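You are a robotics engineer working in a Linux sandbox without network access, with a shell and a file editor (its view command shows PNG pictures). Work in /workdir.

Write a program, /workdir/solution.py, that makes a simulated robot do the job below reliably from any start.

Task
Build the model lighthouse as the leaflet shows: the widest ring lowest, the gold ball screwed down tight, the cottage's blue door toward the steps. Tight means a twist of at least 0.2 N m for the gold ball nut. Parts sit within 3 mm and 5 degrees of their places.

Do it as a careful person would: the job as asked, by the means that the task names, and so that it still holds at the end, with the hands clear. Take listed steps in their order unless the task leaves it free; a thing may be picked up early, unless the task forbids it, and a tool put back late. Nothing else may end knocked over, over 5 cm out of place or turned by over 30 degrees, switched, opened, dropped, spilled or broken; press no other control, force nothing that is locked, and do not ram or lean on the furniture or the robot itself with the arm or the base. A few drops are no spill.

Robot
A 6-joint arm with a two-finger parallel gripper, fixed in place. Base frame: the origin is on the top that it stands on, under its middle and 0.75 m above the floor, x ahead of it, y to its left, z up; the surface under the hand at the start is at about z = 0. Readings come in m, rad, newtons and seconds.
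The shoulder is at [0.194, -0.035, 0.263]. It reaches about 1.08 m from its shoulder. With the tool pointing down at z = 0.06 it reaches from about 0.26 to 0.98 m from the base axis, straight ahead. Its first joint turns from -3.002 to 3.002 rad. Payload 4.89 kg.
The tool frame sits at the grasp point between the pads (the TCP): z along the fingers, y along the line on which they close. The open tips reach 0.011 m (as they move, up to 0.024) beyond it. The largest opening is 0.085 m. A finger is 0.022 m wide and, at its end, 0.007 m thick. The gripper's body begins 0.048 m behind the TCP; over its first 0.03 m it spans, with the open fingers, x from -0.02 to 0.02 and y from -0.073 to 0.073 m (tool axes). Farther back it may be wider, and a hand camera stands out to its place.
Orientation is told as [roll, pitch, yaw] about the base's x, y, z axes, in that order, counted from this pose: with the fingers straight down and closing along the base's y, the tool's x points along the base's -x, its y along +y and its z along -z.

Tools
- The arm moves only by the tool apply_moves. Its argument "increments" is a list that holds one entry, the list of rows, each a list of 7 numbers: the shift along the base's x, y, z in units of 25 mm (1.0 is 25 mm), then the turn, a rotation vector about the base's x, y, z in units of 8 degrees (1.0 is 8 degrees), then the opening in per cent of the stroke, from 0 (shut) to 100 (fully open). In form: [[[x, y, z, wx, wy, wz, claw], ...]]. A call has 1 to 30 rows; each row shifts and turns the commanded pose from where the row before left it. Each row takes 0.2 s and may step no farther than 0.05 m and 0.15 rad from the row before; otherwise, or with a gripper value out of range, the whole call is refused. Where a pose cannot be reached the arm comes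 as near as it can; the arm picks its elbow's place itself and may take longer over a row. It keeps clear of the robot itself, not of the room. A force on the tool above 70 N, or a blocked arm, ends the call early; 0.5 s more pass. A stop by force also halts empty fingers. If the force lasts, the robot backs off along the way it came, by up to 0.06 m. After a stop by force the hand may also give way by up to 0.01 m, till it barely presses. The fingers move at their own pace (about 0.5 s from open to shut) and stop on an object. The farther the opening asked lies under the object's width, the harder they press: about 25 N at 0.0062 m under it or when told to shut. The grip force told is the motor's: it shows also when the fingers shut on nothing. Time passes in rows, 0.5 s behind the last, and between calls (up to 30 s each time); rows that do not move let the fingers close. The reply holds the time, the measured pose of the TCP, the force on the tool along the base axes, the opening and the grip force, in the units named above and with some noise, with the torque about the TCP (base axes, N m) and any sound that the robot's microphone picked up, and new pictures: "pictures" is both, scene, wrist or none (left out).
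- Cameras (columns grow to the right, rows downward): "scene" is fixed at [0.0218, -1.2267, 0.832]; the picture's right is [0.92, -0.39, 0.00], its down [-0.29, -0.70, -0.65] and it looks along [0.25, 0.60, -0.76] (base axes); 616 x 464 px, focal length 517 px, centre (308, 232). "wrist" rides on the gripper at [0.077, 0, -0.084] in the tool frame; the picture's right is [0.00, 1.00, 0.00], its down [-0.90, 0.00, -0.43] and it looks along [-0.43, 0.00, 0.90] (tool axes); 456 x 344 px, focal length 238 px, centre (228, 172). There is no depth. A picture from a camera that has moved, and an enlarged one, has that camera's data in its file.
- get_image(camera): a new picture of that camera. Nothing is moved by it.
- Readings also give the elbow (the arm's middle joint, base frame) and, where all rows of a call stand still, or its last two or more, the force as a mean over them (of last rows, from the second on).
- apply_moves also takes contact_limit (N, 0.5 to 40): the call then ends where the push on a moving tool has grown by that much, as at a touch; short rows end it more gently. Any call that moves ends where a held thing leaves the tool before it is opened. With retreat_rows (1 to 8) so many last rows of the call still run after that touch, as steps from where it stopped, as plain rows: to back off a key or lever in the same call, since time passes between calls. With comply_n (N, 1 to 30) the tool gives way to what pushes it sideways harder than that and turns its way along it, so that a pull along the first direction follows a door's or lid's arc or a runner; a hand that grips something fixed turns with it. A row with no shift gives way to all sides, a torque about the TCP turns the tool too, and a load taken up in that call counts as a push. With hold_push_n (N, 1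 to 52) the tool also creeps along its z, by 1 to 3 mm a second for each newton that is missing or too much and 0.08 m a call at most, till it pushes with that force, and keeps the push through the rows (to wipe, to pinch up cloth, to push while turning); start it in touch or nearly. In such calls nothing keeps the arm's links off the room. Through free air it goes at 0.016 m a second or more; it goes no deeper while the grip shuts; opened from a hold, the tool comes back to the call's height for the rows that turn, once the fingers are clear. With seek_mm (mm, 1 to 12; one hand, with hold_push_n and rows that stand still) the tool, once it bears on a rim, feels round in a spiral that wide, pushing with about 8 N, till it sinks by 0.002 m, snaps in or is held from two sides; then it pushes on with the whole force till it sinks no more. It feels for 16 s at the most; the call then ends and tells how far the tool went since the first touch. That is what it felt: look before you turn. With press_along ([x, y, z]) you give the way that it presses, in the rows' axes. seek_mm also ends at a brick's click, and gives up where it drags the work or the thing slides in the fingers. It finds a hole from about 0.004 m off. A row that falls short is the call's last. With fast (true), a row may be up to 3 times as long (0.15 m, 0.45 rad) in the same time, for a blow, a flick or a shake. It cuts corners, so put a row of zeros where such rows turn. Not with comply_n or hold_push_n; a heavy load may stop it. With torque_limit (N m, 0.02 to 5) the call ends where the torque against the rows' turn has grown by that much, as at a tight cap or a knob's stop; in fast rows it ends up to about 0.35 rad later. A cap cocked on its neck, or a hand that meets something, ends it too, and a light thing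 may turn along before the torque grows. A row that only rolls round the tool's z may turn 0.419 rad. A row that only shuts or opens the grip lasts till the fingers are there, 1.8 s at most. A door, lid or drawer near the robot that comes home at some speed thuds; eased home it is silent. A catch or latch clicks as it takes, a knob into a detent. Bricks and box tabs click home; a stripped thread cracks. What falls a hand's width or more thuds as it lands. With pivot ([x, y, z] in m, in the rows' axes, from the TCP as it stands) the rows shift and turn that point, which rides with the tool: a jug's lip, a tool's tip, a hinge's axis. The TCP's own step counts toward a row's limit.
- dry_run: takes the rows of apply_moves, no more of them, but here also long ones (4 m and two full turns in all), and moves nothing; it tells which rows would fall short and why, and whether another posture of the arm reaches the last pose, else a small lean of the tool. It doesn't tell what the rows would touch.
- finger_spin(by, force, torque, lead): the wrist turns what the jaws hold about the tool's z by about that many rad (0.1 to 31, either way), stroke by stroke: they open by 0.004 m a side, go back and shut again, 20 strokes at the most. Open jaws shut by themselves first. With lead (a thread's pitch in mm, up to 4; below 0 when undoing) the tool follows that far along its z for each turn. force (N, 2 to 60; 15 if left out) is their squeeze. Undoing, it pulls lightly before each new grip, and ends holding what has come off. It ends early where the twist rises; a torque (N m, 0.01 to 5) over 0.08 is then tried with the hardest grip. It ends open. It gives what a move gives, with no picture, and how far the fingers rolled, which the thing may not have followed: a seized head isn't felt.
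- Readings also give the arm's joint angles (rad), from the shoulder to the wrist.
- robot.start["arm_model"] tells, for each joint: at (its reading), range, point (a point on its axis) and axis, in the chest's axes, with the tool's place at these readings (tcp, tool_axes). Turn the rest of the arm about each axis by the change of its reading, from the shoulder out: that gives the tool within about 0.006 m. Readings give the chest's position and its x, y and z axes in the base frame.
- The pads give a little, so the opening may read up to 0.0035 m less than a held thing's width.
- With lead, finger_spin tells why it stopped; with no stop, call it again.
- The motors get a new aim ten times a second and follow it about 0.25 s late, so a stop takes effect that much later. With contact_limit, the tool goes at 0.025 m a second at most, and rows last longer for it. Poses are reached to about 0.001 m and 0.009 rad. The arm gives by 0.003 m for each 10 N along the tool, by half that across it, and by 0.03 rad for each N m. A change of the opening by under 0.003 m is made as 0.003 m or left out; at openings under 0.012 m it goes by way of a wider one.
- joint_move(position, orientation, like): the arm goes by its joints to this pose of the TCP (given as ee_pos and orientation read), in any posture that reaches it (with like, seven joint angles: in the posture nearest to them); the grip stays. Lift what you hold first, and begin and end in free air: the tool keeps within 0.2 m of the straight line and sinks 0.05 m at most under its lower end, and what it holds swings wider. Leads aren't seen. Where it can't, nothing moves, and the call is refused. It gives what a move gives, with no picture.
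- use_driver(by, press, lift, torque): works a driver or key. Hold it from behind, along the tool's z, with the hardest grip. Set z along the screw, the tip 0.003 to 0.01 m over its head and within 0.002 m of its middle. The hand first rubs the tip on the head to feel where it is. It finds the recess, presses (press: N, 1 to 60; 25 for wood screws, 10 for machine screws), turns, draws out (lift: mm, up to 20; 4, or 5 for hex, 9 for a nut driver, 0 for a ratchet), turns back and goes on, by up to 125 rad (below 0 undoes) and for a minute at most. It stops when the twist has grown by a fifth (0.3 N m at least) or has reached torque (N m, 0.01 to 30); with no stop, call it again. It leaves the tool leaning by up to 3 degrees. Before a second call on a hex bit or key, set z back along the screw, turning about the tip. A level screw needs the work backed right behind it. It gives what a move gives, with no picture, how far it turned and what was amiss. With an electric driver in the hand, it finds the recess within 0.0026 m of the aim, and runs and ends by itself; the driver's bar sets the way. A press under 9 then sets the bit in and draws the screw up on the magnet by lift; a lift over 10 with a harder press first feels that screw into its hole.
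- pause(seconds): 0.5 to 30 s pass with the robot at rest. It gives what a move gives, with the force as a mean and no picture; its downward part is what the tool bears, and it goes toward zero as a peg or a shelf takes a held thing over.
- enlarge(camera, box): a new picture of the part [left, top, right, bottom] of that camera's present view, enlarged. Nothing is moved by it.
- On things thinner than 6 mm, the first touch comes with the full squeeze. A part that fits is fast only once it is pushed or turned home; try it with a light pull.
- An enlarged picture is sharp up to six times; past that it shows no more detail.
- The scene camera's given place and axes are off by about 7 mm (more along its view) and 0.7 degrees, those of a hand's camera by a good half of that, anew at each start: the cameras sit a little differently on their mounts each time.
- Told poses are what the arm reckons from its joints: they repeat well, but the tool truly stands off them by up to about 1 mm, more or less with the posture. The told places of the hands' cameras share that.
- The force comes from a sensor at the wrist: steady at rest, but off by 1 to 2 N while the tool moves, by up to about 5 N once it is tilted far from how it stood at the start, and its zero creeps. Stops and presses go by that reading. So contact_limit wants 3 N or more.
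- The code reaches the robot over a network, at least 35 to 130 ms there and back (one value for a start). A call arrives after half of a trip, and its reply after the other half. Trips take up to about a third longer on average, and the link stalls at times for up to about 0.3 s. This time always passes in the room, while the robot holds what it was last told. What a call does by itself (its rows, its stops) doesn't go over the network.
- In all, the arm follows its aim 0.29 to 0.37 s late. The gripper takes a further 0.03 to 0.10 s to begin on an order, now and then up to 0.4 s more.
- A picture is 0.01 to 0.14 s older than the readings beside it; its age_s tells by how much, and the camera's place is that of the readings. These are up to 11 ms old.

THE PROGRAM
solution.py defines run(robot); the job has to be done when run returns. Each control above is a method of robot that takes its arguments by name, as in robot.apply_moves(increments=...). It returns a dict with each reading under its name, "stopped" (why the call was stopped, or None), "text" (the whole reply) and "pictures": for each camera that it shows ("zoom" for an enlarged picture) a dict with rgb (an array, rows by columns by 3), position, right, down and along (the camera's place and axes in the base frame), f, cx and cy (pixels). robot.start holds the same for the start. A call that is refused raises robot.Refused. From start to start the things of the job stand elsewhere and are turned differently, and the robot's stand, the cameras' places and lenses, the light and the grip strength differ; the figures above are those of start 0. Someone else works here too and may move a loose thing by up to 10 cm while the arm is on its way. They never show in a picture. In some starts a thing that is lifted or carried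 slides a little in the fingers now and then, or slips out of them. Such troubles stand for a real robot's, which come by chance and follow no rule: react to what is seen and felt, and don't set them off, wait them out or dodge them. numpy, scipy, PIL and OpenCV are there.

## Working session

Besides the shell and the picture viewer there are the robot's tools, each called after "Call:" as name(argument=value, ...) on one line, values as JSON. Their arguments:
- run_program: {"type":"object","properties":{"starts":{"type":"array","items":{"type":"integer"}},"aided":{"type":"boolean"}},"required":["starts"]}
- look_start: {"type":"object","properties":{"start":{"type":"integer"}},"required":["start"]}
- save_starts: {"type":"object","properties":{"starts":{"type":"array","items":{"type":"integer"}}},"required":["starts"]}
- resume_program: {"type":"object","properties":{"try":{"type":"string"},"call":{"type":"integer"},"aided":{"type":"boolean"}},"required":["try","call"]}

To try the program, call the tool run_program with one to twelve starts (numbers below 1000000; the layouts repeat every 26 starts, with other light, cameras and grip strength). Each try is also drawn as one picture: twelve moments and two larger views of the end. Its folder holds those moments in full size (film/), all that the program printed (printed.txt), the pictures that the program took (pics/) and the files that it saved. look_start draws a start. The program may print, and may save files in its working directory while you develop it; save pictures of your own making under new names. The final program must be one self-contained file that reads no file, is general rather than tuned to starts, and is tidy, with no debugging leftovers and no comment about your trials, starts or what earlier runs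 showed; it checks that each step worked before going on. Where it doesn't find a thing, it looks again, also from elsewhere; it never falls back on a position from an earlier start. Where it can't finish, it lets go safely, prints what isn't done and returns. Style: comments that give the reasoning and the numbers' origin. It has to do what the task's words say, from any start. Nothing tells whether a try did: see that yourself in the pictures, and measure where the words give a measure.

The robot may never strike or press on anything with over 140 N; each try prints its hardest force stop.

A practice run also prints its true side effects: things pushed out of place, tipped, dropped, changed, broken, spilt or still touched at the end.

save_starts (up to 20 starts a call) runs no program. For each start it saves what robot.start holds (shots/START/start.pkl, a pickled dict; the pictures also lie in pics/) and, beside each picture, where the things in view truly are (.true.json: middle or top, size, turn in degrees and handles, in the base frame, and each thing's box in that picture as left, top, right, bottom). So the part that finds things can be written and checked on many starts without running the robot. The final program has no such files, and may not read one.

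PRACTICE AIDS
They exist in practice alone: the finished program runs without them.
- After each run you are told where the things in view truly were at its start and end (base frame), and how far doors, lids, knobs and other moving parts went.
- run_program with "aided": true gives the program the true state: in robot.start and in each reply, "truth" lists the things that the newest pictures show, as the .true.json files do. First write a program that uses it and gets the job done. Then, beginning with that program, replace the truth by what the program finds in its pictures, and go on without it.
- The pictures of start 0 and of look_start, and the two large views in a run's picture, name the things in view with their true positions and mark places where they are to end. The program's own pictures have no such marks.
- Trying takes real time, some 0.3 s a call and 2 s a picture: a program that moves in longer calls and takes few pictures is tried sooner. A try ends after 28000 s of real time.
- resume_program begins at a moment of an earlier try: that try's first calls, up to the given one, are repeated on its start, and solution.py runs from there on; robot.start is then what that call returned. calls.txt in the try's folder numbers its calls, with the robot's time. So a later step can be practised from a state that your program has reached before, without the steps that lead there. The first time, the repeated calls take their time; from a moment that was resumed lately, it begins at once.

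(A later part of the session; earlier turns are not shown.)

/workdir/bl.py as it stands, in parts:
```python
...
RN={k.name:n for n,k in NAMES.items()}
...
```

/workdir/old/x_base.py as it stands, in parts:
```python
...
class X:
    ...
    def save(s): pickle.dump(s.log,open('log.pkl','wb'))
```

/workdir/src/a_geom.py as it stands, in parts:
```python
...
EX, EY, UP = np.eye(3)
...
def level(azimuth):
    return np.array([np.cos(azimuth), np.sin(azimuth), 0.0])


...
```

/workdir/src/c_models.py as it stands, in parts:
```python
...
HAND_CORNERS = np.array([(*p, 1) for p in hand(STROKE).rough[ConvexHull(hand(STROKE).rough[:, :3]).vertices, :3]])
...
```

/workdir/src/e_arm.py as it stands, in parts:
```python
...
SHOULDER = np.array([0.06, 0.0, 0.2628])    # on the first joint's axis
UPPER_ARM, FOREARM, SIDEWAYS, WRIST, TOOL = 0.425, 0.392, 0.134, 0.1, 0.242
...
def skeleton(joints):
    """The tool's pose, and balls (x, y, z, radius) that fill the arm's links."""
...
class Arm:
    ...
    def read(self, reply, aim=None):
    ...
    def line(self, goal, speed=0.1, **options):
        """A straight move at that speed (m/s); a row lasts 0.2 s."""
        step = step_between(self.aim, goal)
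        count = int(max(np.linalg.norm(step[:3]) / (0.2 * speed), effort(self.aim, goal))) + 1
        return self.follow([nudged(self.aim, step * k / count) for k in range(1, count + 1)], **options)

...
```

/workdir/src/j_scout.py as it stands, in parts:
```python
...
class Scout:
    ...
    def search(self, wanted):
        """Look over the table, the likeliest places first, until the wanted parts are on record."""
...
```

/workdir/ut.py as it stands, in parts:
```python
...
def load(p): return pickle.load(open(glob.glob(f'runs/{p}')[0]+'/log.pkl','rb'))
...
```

```bash
cd /workdir && cat > w8.py <<'E'
exec(open('bl.py').read())
for run,a,b in (('021_start138',412,425),('021_start135',226,232)):
  L=load(run)
  for n,name,kw,r in L['calls']:
    if a<=n<=b: print(n,name,{k:(len(v[0]) if k=='increments' else v) for k,v in kw.items() if k!='box'},r.get('ee_pos'),r.get('orientation'),r.get('ft_force'),r.get('stopped'))
  for e in L['log']:
    if a<=e['n']<=b: print(e['n'],[(t['name'],t['centre'],t['tilt'],t['foot_top_z']) for t in e['truth'] if t['name']==RN[e['kind']]])
E
OMP_NUM_THREADS=1 timeout 500 python3 -u w8.py | cut -c1-260; grep -l "39.3\]" runs/02[01]*/notes.txt
```

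```text
412 apply_moves {'increments': 6} [0.0637, -0.5875, 0.2729] [0.015, -0.885, -1.869] [0.8, -2.1, -2.9] None
413 apply_moves {'increments': 15} [0.2054, -0.4417, 0.0679] [0.008, -0.716, -1.578] [1.1, -1.9, -2.3] None
414 enlarge {'camera': 'wrist'} None None None None
415 apply_moves {'increments': 4, 'contact_limit': 4} [0.2052, -0.4419, 0.0555] [0.008, -0.716, -1.578] [0.9, -1.8, -2.3] None
416 apply_moves {'increments': 3, 'contact_limit': 4} [0.2052, -0.4419, 0.0556] [0.008, -0.716, -1.578] [1.0, -1.7, -2.7] None
417 apply_moves {'increments': 3, 'contact_limit': 4} [0.2052, -0.4419, 0.0556] [0.008, -0.716, -1.578] [0.9, -1.9, -3.0] None
418 apply_moves {'increments': 2} [0.2062, -0.4412, 0.0672] [0.009, -0.716, -1.569] [0.3, -2.0, -3.0] None
419 apply_moves {'increments': 11} [0.202, -0.4423, 0.0676] [0.002, -0.717, -1.302] [1.4, -2.1, -2.9] None
420 enlarge {'camera': 'wrist'} None None None None
421 apply_moves {'increments': 4, 'contact_limit': 4} [0.202, -0.4424, 0.0529] [0.002, -0.717, -1.302] [0.8, -1.8, -3.0] None
422 apply_moves {'increments': 3, 'contact_limit': 4} [0.202, -0.4424, 0.0529] [0.002, -0.717, -1.302] [0.6, -2.1, -2.8] None
423 apply_moves {'increments': 3, 'contact_limit': 4} [0.202, -0.4424, 0.0529] [0.002, -0.717, -1.302] [0.8, -1.9, -2.8] None
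424 apply_moves {'increments': 2} [0.2019, -0.4424, 0.0682] [0.002, -0.717, -1.302] [0.9, -1.7, -3.4] None
425 apply_moves {'increments': 12} [0.2099, -0.4423, 0.0673] [0.0, -0.719, -1.829] [0.6, -1.2, -1.6] None
414 [('round red roof', [0.205, -0.45, 0.058], 40, [0.028, 0.087])]
420 [('round red roof', [0.204, -0.45, 0.057], 39, [0.028, 0.087])]
226 apply_moves {'increments': 19} [0.811, -0.3291, 0.2286] [0.0, 0.178, 0.796] [-0.4, 0.2, -1.6] None
227 enlarge {'camera': 'wrist'} None None None None
228 apply_moves {'increments': 24} [0.4117, -0.2093, 0.0733] [0.003, -0.611, -0.787] [-0.7, -1.0, 0.1] None
229 enlarge {'camera': 'wrist'} None None None None
230 apply_moves {'increments': 4, 'contact_limit': 4} [0.4115, -0.2093, 0.0385] [0.003, -0.611, -0.787] [-1.3, -1.0, 0.3] None
231 apply_moves {'increments': 3} [0.411, -0.2085, 0.0721] [-0.007, -0.611, -0.78] [-0.6, -0.8, -0.6] None
232 apply_moves {'increments': 9} [0.4134, -0.2067, 0.0726] [0.0, -0.616, -1.042] [-1.6, -1.3, -0.2] None
227 [('middle white tower ring', [0.81, -0.331, 0.208], 45, [0.174, 0.243])]
229 [('middle white tower ring', [0.42, -0.218, 0.058], 0, [0.045, 0.071])]
runs/021_start139/notes.txt
runs/021_start63/notes.txt
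```

```bash
cd /workdir && cat > w8.py <<'E'
exec(open('bl.py').read())
import re
for run in sorted(glob.glob('runs/02[01]_start*')):
  try: L=load(run[5:])
  except Exception as e: print(run,e); continue
  for n,name,kw,r in L['calls']:
    if name=='apply_moves' and re.search('short|reach|clear|near',r['text']):
        print(run,n,r['ee_pos'],r['orientation'],r['joint angles'] if 'joint angles' in r else list(r),[l for l in r['text'].split('\n') if re.search('short|reach|clear|near',l)])
L=load('021_start138')
print(L['calls'][415][3]['text'])
print(L['calls'][415][2])
print(L['start']['arm_model'])
E
OMP_NUM_THREADS=1 timeout 500 python3 -u w8.py | cut -c1-420
```

```text
runs/020_start125 322 [0.2976, -0.3561, 0.0595] [-0.002, -0.732, -1.243] [-1.337, 0.899, 0.0, 2.683, 4.311, 1.51, -0.07] ["out of reach, approached as far as the arm can: row 2 (row 2: the arm would meet the robot's body; short by 0.012 m and 0.0 rad)"]
runs/020_start125 323 [0.2977, -0.3559, 0.0583] [-0.002, -0.732, -1.243] [-1.337, 0.904, 0.0, 2.681, 4.314, 1.51, -0.07] ["out of reach, approached as far as the arm can: row 1 (row 1: the arm would meet the robot's body; short by 0.013 m and 0.0 rad)"]
runs/020_start125 324 [0.2977, -0.3559, 0.0583] [-0.002, -0.732, -1.243] [-1.337, 0.904, 0.0, 2.681, 4.314, 1.51, -0.07] ["out of reach, approached as far as the arm can: row 1 (row 1: the arm would meet the robot's body; short by 0.013 m and 0.0 rad)"]
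runs/020_start56 455 [0.3564, -0.7238, 0.0506] [0.009, 0.833, -2.094] [-1.491, 1.541, 0.0, 0.019, 0.829, 1.129, 0.436] ['out of reach, approached as far as the arm can: row 3 (row 3: joint 3 at its end (1 is at the shoulder); short by 0.018 m and 0.0 rad)']
runs/021_start135 230 [0.4115, -0.2093, 0.0385] [0.003, -0.611, -0.787] [-0.922, 0.878, 0.0, 2.705, 4.189, 1.491, -0.11] ["out of reach, approached as far as the arm can: row 3 (row 3: the arm would meet the robot's body; short by 0.016 m and 0.0 rad)"]
runs/021_start138 415 [0.2052, -0.4419, 0.0555] [0.008, -0.716, -1.578] [-1.534, 0.824, 0.0, 2.574, 4.114, 1.59, 0.033] ["out of reach, approached as far as the arm can: row 1 (row 1: the arm would meet the robot's body; short by 0.004 m and 0.0 rad)"]
runs/021_start138 416 [0.2052, -0.4419, 0.0556] [0.008, -0.716, -1.578] [-1.534, 0.824, 0.0, 2.574, 4.114, 1.59, 0.033] ["out of reach, approached as far as the arm can: row 1 (row 1: the arm would meet the robot's body; short by 0.019 m and 0.0 rad)"]
runs/021_start138 417 [0.2052, -0.4419, 0.0556] [0.008, -0.716, -1.578] [-1.534, 0.824, 0.0, 2.574, 4.114, 1.59, 0.033] ["out of reach, approached as far as the arm can: row 1 (row 1: the arm would meet the robot's body; short by 0.019 m and 0.0 rad)"]
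runs/021_start138 421 [0.202, -0.4424, 0.0529] [0.002, -0.717, -1.302] [-1.693, 0.845, 0.0, 2.611, 4.133, 1.316, -0.302] ["out of reach, approached as far as the arm can: row 2 (row 2: the arm would meet the robot's body; short by 0.017 m and 0.0 rad)"]
runs/021_start138 422 [0.202, -0.4424, 0.0529] [0.002, -0.717, -1.302] [-1.693, 0.843, 0.0, 2.611, 4.133, 1.316, -0.302] ["out of reach, approached as far as the arm can: row 1 (row 1: the arm would meet the robot's body; short by 0.018 m and 0.0 rad)"]
runs/021_start138 423 [0.202, -0.4424, 0.0529] [0.002, -0.717, -1.302] [-1.693, 0.843, 0.0, 2.611, 4.133, 1.316, -0.302] ["out of reach, approached as far as the arm can: row 1 (row 1: the arm would meet the robot's body; short by 0.018 m and 0.0 rad)"]
runs/021_start138 427 [0.2098, -0.442, 0.0501] [0.0, -0.719, -1.829] [-1.384, 0.808, 0.0, 2.506, 3.983, 1.859, 0.344] ["out of reach, approached as far as the arm can: row 2 (row 2: the arm would meet the robot's body; short by 0.016 m and 0.0 rad)"]
runs/021_start138 428 [0.2099, -0.4421, 0.0503] [0.0, -0.719, -1.829] [-1.384, 0.808, 0.0, 2.506, 3.983, 1.859, 0.344] ["out of reach, approached as far as the arm can: row 1 (row 1: the arm would meet the robot's body; short by 0.016 m and 0.0 rad)"]
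runs/021_start138 429 [0.2099, -0.442, 0.0502] [0.0, -0.719, -1.829] [-1.384, 0.808, 0.0, 2.506, 3.983, 1.859, 0.344] ["out of reach, approached as far as the arm can: row 1 (row 1: the arm would meet the robot's body; short by 0.016 m and 0.0 rad)"]
runs/021_start138 433 [0.1986, -0.4444, 0.0425] [0.007, -0.721, -1.049] [-1.829, 0.846, 0.0, 2.609, 4.009, 1.082, -0.642] ["out of reach, approached as far as the arm can: row 2 (row 2: the arm would meet the robot's body; short by 0.008 m and 0.0 rad)"]
runs/021_start138 434 [0.1986, -0.4444, 0.0426] [0.007, -0.721, -1.049] [-1.829, 0.846, 0.0, 2.609, 4.009, 1.082, -0.642] ["out of reach, approached as far as the arm can: row 1 (row 1: the arm would meet the robot's body; short by 0.012 m and 0.0 rad)"]
runs/021_start138 435 [0.1987, -0.4444, 0.0426] [0.007, -0.721, -1.049] [-1.829, 0.846, 0.0, 2.609, 4.009, 1.082, -0.642] ["out of reach, approached as far as the arm can: row 1 (row 1: the arm would meet the robot's body; short by 0.012 m and 0.0 rad)"]
runs/021_start138 439 [0.2139, -0.4437, 0.0331] [0.002, -0.717, -2.094] [-1.276, 0.815, 0.0, 2.416, 3.768, 2.07, 0.679] ["out of reach, approached as far as the arm can: row 3 (row 3: the arm would meet the robot's body; short by 0.005 m and 0.0 rad)"]
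runs/021_start138 440 [0.2139, -0.4439, 0.0314] [0.002, -0.717, -2.096] [-1.274, 0.82, 0.0, 2.414, 3.773, 2.072, 0.679] ["out of reach, approached as far as the arm can: row 1 (row 1: the arm would meet the robot's body; short by 0.006 m and 0.0 rad)"]
runs/021_start138 441 [0.2141, -0.4438, 0.0309] [0.002, -0.717, -2.094] [-1.276, 0.822, 0.0, 2.414, 3.773, 2.07, 0.679] ["out of reach, approached as far as the arm can: row 1 (row 1: the arm would meet the robot's body; short by 0.006 m and 0.0 rad)"]
runs/021_start146 120 [0.4092, -0.2373, 0.0542] [-0.327, -0.585, 0.136] [-1.197, 0.798, 0.0, 2.733, 4.033, 1.122, -1.117] ["out of reach, approached as far as the arm can: row 2 (row 2: the arm would meet the robot's body; short by 0.005 m and 0.0 rad)"]
runs/021_start155 499 [0.1524, -0.2503, 0.1071] [0.006, -0.551, 3.072] [-1.276, 0.094, 0.0, 2.59, 2.473, 2.084, 1.991] ["out of reach, approached as far as the arm can: row 5 (row 5: the arm would meet the robot's body; short by 0.007 m and 0.07 rad)"]
runs/021_start155 500 [0.1524, -0.25, 0.107] [0.005, -0.552, 3.065] [-1.276, 0.094, 0.0, 2.59, 2.468, 2.082, 1.998] ["out of reach, approached as far as the arm can: row 1 (row 1: the arm would meet the robot's body; short by 0.002 m and 0.052 rad)"]
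runs/021_start155 681 [0.2625, -0.1429, 0.2014] [-0.002, -0.328, 0.389] [-1.593, -0.799, 0.0, 2.669, 1.735, 1.271, -2.004] ["out of reach, approached as far as the arm can: row 21 (row 21: the arm would meet the robot's body; short by 0.015 m and 0.017 rad)"]
runs/021_start155 682 [0.2625, -0.1431, 0.2014] [0.0, -0.33, 0.389] [-1.593, -0.796, 0.0, 2.669, 1.735, 1.271, -2.004] ["out of reach, approached as far as the arm can: row 1 (row 1: the arm would meet the robot's body; short by 0.009 m and 0.07 rad)"]
runs/021_start155 714 [0.2376, -0.1204, 0.2864] [0.002, -0.28, 0.695] [-1.618, -0.897, 0.0, 2.442, 1.351, 1.367, -2.332] ["out of reach, approached as far as the arm can: row 23 (row 23: the arm would meet the robot's body; short by 0.031 m and 0.052 rad)"]
runs/021_start155 715 [0.2375, -0.1207, 0.2866] [0.003, -0.28, 0.695] [-1.616, -0.897, 0.0, 2.442, 1.353, 1.367, -2.33] ["out of reach, approached as far as the arm can: row 1 (row 1: the arm would meet the robot's body; short by 0.018 m and 0.07 rad)"]
runs/021_start155 791 [0.1387, -0.2515, 0.1022] [-0.005, -0.59, 2.862] [-1.333, 0.134, 0.0, 2.534, 2.344, 2.072, 2.173] ["out of reach, approached as far as the arm can: row 8 (row 8: the arm would meet the robot's body; short by 0.008 m and 0.105 rad)"]
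runs/021_start155 792 [0.1388, -0.2515, 0.1022] [-0.007, -0.59, 2.864] [-1.333, 0.136, 0.0, 2.534, 2.344, 2.073, 2.171] ["out of reach, approached as far as the arm can: row 1 (row 1: the arm would meet the robot's body; short by 0.005 m and 0.052 rad)"]
runs/021_start155 1286 [0.2293, -0.1472, 0.2687] [0.086, -0.232, -0.064] [-1.709, -0.944, 0.0, 2.51, 1.461, 1.346, -1.667] ["out of reach, approached as far as the arm can: row 18 (row 18: the arm would meet the robot's body; short by 0.04 m and 0.122 rad)"]
runs/021_start155 1287 [0.2292, -0.1474, 0.2689] [0.086, -0.232, -0.064] [-1.709, -0.942, 0.0, 2.51, 1.463, 1.347, -1.665] ["out of reach, approached as far as the arm can: row 1 (row 1: the arm would meet the robot's body; short by 0.013 m and 0.07 rad)"]
runs/021_start63 424 [0.2666, -0.3573, 0.0782] [0.051, -0.854, -1.866] [-1.079, 0.843, 0.0, 2.604, 4.159, 2.091, 0.565] ["out of reach, approached as far as the arm can: row 1 (row 1: the arm would meet the robot's body; short by 0.013 m and 0.035 rad)"]
runs/021_start63 425 [0.2667, -0.3573, 0.0782] [0.051, -0.854, -1.866] [-1.079, 0.843, 0.0, 2.604, 4.159, 2.091, 0.565] ["out of reach, approached as far as the arm can: row 1 (row 1: the arm would meet the robot's body; short by 0.015 m and 0.035 rad)"]
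runs/021_start63 426 [0.2666, -0.3573, 0.0782] [0.051, -0.854, -1.866] [-1.079, 0.843, 0.0, 2.604, 4.159, 2.091, 0.565] ["out of reach, approached as far as the arm can: row 1 (row 1: the arm would meet the robot's body; short by 0.015 m and 0.035 rad)"]
runs/021_start63 427 [0.2667, -0.3573, 0.0782] [0.051, -0.854, -1.866] [-1.079, 0.843, 0.0, 2.604, 4.159, 2.091, 0.565] ["out of reach, approached as far as the arm can: row 1 (row 1: the arm would meet the robot's body; short by 0.006 m and 0.105 rad)"]
time: 757.2
ee_pos: [0.2052, -0.4419, 0.0556]
orientation: [0.008, -0.716, -1.578]
ft_force: [1.0, -1.7, -2.7]
wrist_torque: [-0.08, 0.1, -0.06]
opening: 0.0464
grip_force: 27.1
joint angles: [-1.534, 0.824, 0.0, 2.574, 4.114, 1.59, 0.033]
elbow: [0.0779, -0.311, 0.5519]
out of reach, approached as far as the arm can: row 1 (row 1: the arm would meet the robot's body; short by 0.019 m and 0.0 rad)
joints allow a turn about the tool's z of: [2.967, -2.967]
chest position: [-0.0, -0.0, 0.2631]
chest axes: [[1.0, 0.0, 0.0], [0.0, 1.0, 0.0], [0.0, 0.0, 1.0]]
{'increments': [[[0.015187261194558044, 0.0014518258961282449, -0.7541938334339706, -0.009673782634531202, 0.010020921921989804, 0.01967719922777711, 44.705882352941174], [0.015187261194556934, 0.0014518258961260244, -0.7541938334339706, -0.009673782634531149, 0.010020921921989806, 0.019677199227777106, 44.705882352941174], [0.0, 0.0, 0.0, 0.0, 0.0, 0.0, 44.705882352941174]]], 'contact_limit': 4}
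{'at': [-1.06762, 0.08866, 0.0, 1.82003, 1.90991, 1.57202, -1.07093], 'range': [[-2.96706, 2.96706], [-1.65806, 1.95477], [0.0, 0.0], [0.03491, 2.86234], [-1.15192, 4.76475], [-2.96706, 2.96706], [-3.05433, 3.05433]], 'point': [[0.06, 0.0, 0.0], [0.1809, 0.0665, 0.0], [0.1809, 0.0665, 0.0], [0.0843, -0.0296, 0.4234], [0.2626, -0.3536, 0.2934], [0.3739, -0.2924, 0.2934], [0.422, -0.3802, 0.1936]], 'axis': [[0.0, 0.0, 
```

```bash
cd /workdir && cat > w8.py <<'E'
exec(open('bl.py').read())
import re
bad=[];good=[]
for run in sorted(glob.glob('runs/0[12]*_start*')):
  try: L=load(run[5:])
  except Exception as e: continue
  for n,name,kw,r in L['calls']:
    if name=='apply_moves':
        q=np.array(r['joint_angles'] if 'joint_angles' in r else r['joint angles'])[[0,1,3,4,5,6]]
        (bad if "robot's body" in r['text'] else good).append((run,n,q))
pickle.dump((bad,good),open('v/q.pkl','wb'))
print(len(bad),len(good))
def feats(q):
    pan, lift, elbow, bend, twist, roll = q
    out, side = level(pan), level(pan + np.pi / 2)
    upper, fore, link = (np.sin(a) * out + np.cos(a) * UP for a in (lift, lift + elbow, lift + elbow - bend + np.pi / 2))
    knee = SHOULDER + UPPER_ARM * upper; end = knee + FOREARM * fore; centre = end + SIDEWAYS * side + WRIST * link
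    return end,centre,skeleton(q)[0][:3,3],(end-SHOULDER)@out,(centre-SHOULDER)@out
seen=[]
for run,n,q in bad:
    if any(np.abs(q-o).max()<0.03 for o in seen): continue
    seen.append(q); e,c,t,re_,rc=feats(q); print(run[5:],n,q,'end',e,round(re_,3),'centre',c,round(rc,3),'tcp',t)
E
OMP_NUM_THREADS=1 timeout 550 python3 -u w8.py | cut -c1-420
```

```text
35 9477
019_start107 266 [-1.766 -0.017  2.508  2.059  1.588 -0.019] end [ 0.015 -0.226  0.376] 0.23 centre [ 0.129 -0.341  0.334] 0.321 tcp [ 0.145 -0.241  0.114]
020_start125 322 [-1.337  0.899  2.683  4.311  1.51  -0.07 ] end [ 0.098 -0.161  0.173] 0.166 centre [ 0.246 -0.203  0.239] 0.24 tcp [ 0.298 -0.356  0.059]
021_start135 230 [-0.922  0.878  2.705  4.189  1.491 -0.11 ] end [ 0.156 -0.127  0.18 ] 0.16 centre [ 0.313 -0.112  0.237] 0.242 tcp [ 0.411 -0.209  0.039]
021_start138 415 [-1.534  0.824  2.574  4.114  1.59   0.033] end [ 0.068 -0.212  0.172] 0.212 centre [ 0.205 -0.283  0.238] 0.288 tcp [ 0.206 -0.442  0.055]
021_start138 421 [-1.693  0.845  2.611  4.133  1.316 -0.302] end [ 0.036 -0.195  0.172] 0.197 centre [ 0.16  -0.289  0.235] 0.275 tcp [ 0.202 -0.442  0.052]
021_start138 427 [-1.384  0.808  2.506  3.983  1.859  0.344] end [ 0.105 -0.236  0.17 ] 0.24 centre [ 0.251 -0.288  0.232] 0.318 tcp [ 0.21  -0.442  0.05 ]
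021_start138 433 [-1.829  0.846  2.609  4.009  1.082 -0.642] end [ 0.01  -0.191  0.172] 0.197 centre [ 0.117 -0.307  0.224] 0.282 tcp [ 0.199 -0.445  0.043]
021_start138 439 [-1.276  0.815  2.416  3.768  2.07   0.679] end [ 0.14  -0.262  0.164] 0.274 centre [ 0.293 -0.306  0.215] 0.36 tcp [ 0.214 -0.443  0.032]
021_start146 120 [-1.197  0.798  2.733  4.033  1.122 -1.117] end [ 0.117 -0.145  0.197] 0.155 centre [ 0.274 -0.177  0.245] 0.243 tcp [ 0.41  -0.237  0.054]
021_start155 499 [-1.276  0.094  2.59   2.473  2.084  1.991] end [ 0.122 -0.204  0.334] 0.213 centre [ 0.279 -0.259  0.313] 0.311 tcp [ 0.152 -0.251  0.107]
021_start155 681 [-1.593 -0.799  2.669  1.735  1.271 -2.004] end [ 0.058 -0.07   0.444] 0.07 centre [ 0.19  -0.172  0.43 ] 0.169 tcp [ 0.262 -0.143  0.201]
021_start155 714 [-1.618 -0.897  2.442  1.351  1.367 -2.332] end [ 0.057 -0.06   0.538] 0.06 centre [ 0.186 -0.164  0.519] 0.158 tcp [ 0.237 -0.121  0.286]
021_start155 791 [-1.333  0.134  2.534  2.344  2.072  2.173] end [ 0.115 -0.229  0.335] 0.236 centre [ 0.268 -0.29   0.303] 0.33 tcp [ 0.139 -0.251  0.102]
021_start155 1286 [-1.709 -0.944  2.51   1.461  1.346 -1.667] end [ 0.053 -0.047  0.514] 0.048 centre [ 0.172 -0.164  0.503] 0.147 tcp [ 0.229 -0.147  0.269]
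021_start63 424 [-1.079  0.843  2.604  4.159  2.091  0.565] end [ 0.154 -0.176  0.172] 0.199 centre [ 0.308 -0.179  0.237] 0.275 tcp [ 0.267 -0.357  0.078]
```

```bash
cd /workdir && cat > w8.py <<'E'
exec(open('bl.py').read())
bad,good=pickle.load(open('v/q.pkl','rb'))
def feats(q):
    pan, lift, elbow, bend, twist, roll = q
    out, side = level(pan), level(pan + np.pi / 2)
    upper, fore, link = (np.sin(a) * out + np.cos(a) * UP for a in (lift, lift + elbow, lift + elbow - bend + np.pi / 2))
    knee = SHOULDER + UPPER_ARM * upper; end = knee + FOREARM * fore; centre = end + SIDEWAYS * side + WRIST * link
    T=skeleton(q)[0]; hc=HAND_CORNERS@T[:3].T
    k=np.linalg.norm(hc[:,:2]-SHOULDER[:2],axis=1).argmin()
    return (end-SHOULDER)@out,end[2],np.linalg.norm(hc[k,:2]-SHOULDER[:2]),hc[k,2],*hc[k,:2],*end[:2]
G=np.array([feats(q) for _,_,q in good]); B=np.array([feats(q) for _,_,q in bad])
im=np.full((600,1500,3),255,np.uint8)
for F,c,r in ((G,(0,120,0),1),(B,(255,0,0),4)):
    for f in F:
        cv2.circle(im,(int(f[0]*1000),int(599-f[1]*1000)),r,c,-1) if f[0]<0.5 else 0
        cv2.circle(im,(int(500+f[2]*1000),int(599-f[3]*1000)),r,c,-1) if f[2]<0.5 else 0
        if f[1]<0.2 and abs(f[7])<0.6: cv2.circle(im,(int(1050+f[6]*1000),int(-f[7]*1000)),r,c,-1)
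for x in range(0,1500,100): cv2.line(im,(x,0),(x,599),(200,200,200))
for y in range(0,600,100): cv2.line(im,(0,599-y),(1500,599-y),(200,200,200))
Image.fromarray(im).save('v/a.png')
for (run,n,q),f in zip(good,G):
    if f[0]<0.33 and f[1]<0.2: print(run[5:],n,q,f[:2])
E
OMP_NUM_THREADS=1 timeout 550 python3 -u w8.py | cut -c1-420 | head -70
```

```text
019_start104 229 [-1.492  0.855  2.709  4.067  1.934  0.579] [0.16  0.184]
019_start104 230 [-1.492  0.853  2.71   4.067  1.936  0.579] [0.16  0.185]
019_start104 270 [-1.028  0.693  2.454  3.644  1.724 -0.225] [0.269 0.198]
019_start104 271 [-1.028  0.691  2.454  3.644  1.724 -0.223] [0.27  0.198]
019_start107 198 [-1.218  0.826  2.623  4.06   1.531 -0.051] [0.194 0.177]
019_start107 199 [-1.218  0.826  2.625  4.06   1.531 -0.051] [0.193 0.177]
019_start124 131 [-0.218  0.834  2.656  4.051  1.307 -0.396] [0.181 0.18 ]
019_start124 132 [-0.218  0.834  2.658  4.051  1.306 -0.396] [0.18 0.18]
019_start124 144 [-0.764  0.712  2.389  3.711  1.569  0.003] [0.294 0.193]
019_start124 145 [-0.764  0.712  2.389  3.711  1.569  0.003] [0.294 0.193]
019_start124 191 [-0.218  0.768  2.407  3.786  1.581  0.01 ] [0.282 0.177]
019_start124 192 [-0.218  0.766  2.407  3.786  1.581  0.012] [0.282 0.177]
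019_start124 283 [-0.585  0.805  2.69   4.229  1.515 -0.059] [0.171 0.19 ]
019_start124 285 [-0.585  0.805  2.69   4.229  1.515 -0.059] [0.171 0.19 ]
019_start124 286 [-0.586  1.011  2.635  4.381  1.515 -0.059] [0.171 0.145]
019_start124 287 [-0.585  1.009  2.635  4.376  1.515 -0.059] [0.171 0.146]
019_start124 289 [-0.585  0.799  2.69   4.22   1.515 -0.059] [0.171 0.191]
019_start124 329 [-0.363  0.759  2.297  3.784  1.679  0.119] [0.326 0.181]
019_start53 171 [-1.637  0.822  2.679  3.999  1.948  0.592] [0.173 0.185]
019_start53 172 [-1.644  0.819  2.683  3.999  1.937  0.581] [0.172 0.186]
019_start53 206 [-1.121  0.716  2.571  3.796  1.719 -0.22 ] [0.222 0.196]
019_start53 207 [-1.121  0.707  2.569  3.777  1.721 -0.22 ] [0.224 0.197]
019_start65 127 [-0.223  0.819  2.627  4.007  1.321 -0.374] [0.193 0.179]
019_start65 128 [-0.225  0.817  2.627  4.007  1.321 -0.374] [0.193 0.179]
019_start65 163 [-0.443  0.831  2.697  4.023  1.936  0.581] [0.166 0.186]
019_start65 164 [-0.442  0.841  2.698  4.042  1.939  0.581] [0.165 0.185]
019_start65 194 [-0.236  0.778  2.499  3.89   1.564 -0.016] [0.245 0.177]
019_start65 195 [-0.236  0.778  2.501  3.89   1.564 -0.016] [0.245 0.177]
020_start107 204 [-1.218  0.827  2.623  4.06   1.531 -0.054] [0.194 0.177]
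020_start107 205 [-1.215  0.826  2.621  4.058  1.538 -0.044] [0.195 0.177]
020_start125 147 [-1.054  0.873  2.683  4.166  1.524 -0.075] [0.168 0.177]
020_start125 148 [-1.063  0.867  2.686  4.161  1.51  -0.075] [0.167 0.179]
020_start125 178 [-1.323  0.812  2.67   3.979  1.937  0.583] [0.178 0.186]
020_start125 179 [-1.319  0.824  2.67   4.     1.943  0.585] [0.177 0.184]
020_start125 213 [-1.079  0.782  2.512  3.906  1.559 -0.014] [0.24  0.177]
020_start125 214 [-1.08   0.782  2.513  3.906  1.559 -0.014] [0.24  0.177]
020_start125 319 [-1.333  0.808  2.7    4.238  1.511 -0.068] [0.167 0.19 ]
020_start125 321 [-1.337  0.81   2.702  4.239  1.51  -0.07 ] [0.166 0.19 ]
020_start125 325 [-1.337  0.904  2.681  4.314  1.51  -0.07 ] [0.166 0.172]
020_start125 326 [-1.332  0.81   2.7    4.239  1.518 -0.059] [0.167 0.19 ]
020_start56 188 [-1.009  0.78   2.51   3.899  1.56  -0.016] [0.241 0.177]
020_start56 189 [-1.009  0.778  2.51   3.899  1.56  -0.016] [0.241 0.178]
020_start59 140 [-0.719  0.728  2.347  3.697  1.543 -0.051] [0.309 0.189]
020_start59 141 [-0.719  0.728  2.347  3.697  1.543 -0.052] [0.309 0.189]
020_start59 142 [-0.717  0.73   2.347  3.7    1.545 -0.051] [0.309 0.188]
020_start59 143 [-0.717  0.73   2.347  3.702  1.546 -0.052] [0.309 0.188]
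020_start59 208 [-0.178  0.806  2.578  3.995  1.545 -0.033] [0.213 0.177]
020_start59 209 [-0.178  0.806  2.578  3.997  1.545 -0.033] [0.213 0.177]
020_start59 307 [-0.473  0.77   2.655  4.152  1.529 -0.049] [0.186 0.192]
020_start59 309 [-0.476  0.77   2.655  4.152  1.525 -0.051] [0.186 0.192]
020_start59 310 [-0.476  0.974  2.604  4.304  1.525 -0.051] [0.186 0.146]
020_start59 311 [-0.478  0.974  2.604  4.306  1.524 -0.051] [0.186 0.146]
020_start59 313 [-0.476  0.771  2.655  4.152  1.525 -0.051] [0.186 0.191]
020_start62 129 [-0.977  0.871  2.67   4.154  1.52  -0.073] [0.173 0.175]
020_start62 130 [-0.972  0.871  2.669  4.154  1.529 -0.063] [0.173 0.175]
020_start63 117 [-0.972  0.848  2.635  4.098  1.534 -0.054] [0.187 0.175]
020_start63 118 [-0.972  0.846  2.637  4.096  1.534 -0.054] [0.187 0.175]
020_start63 186 [-1.112  0.77   2.416  3.798  1.573  0.005] [0.278 0.176]
020_start63 187 [-1.112  0.77   2.416  3.798  1.574  0.005] [0.278 0.176]
020_start64 186 [-1.098  0.705  2.543  3.742  1.745 -0.145] [0.234 0.197]
020_start64 187 [-1.098  0.705  2.543  3.742  1.745 -0.145] [0.234 0.197]
020_start69 202 [-1.014  0.78   2.513  3.901  1.562 -0.017] [0.24  0.177]
020_start69 203 [-1.014  0.78   2.513  3.903  1.562 -0.017] [0.24  0.177]
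020_start70 217 [-0.162  0.808  2.59   4.006  1.539 -0.037] [0.208 0.177]
020_start70 218 [-0.157  0.806  2.588  4.006  1.55  -0.037] [0.209 0.177]
020_start70 321 [-0.438  0.778  2.512  3.855  1.429  0.01 ] [0.24  0.178]
020_start70 322 [-0.438  0.778  2.512  3.855  1.429  0.01 ] [0.24  0.178]
020_start71 65 [-1.56   0.749  2.635  4.246  1.707  0.112] [0.195 0.194]
020_start74 124 [-0.197  0.885  2.677  4.177  1.518 -0.077] [0.169 0.174]
020_start74 125 [-0.197  0.885  2.679  4.177  1.517 -0.077] [0.168 0.174]
```

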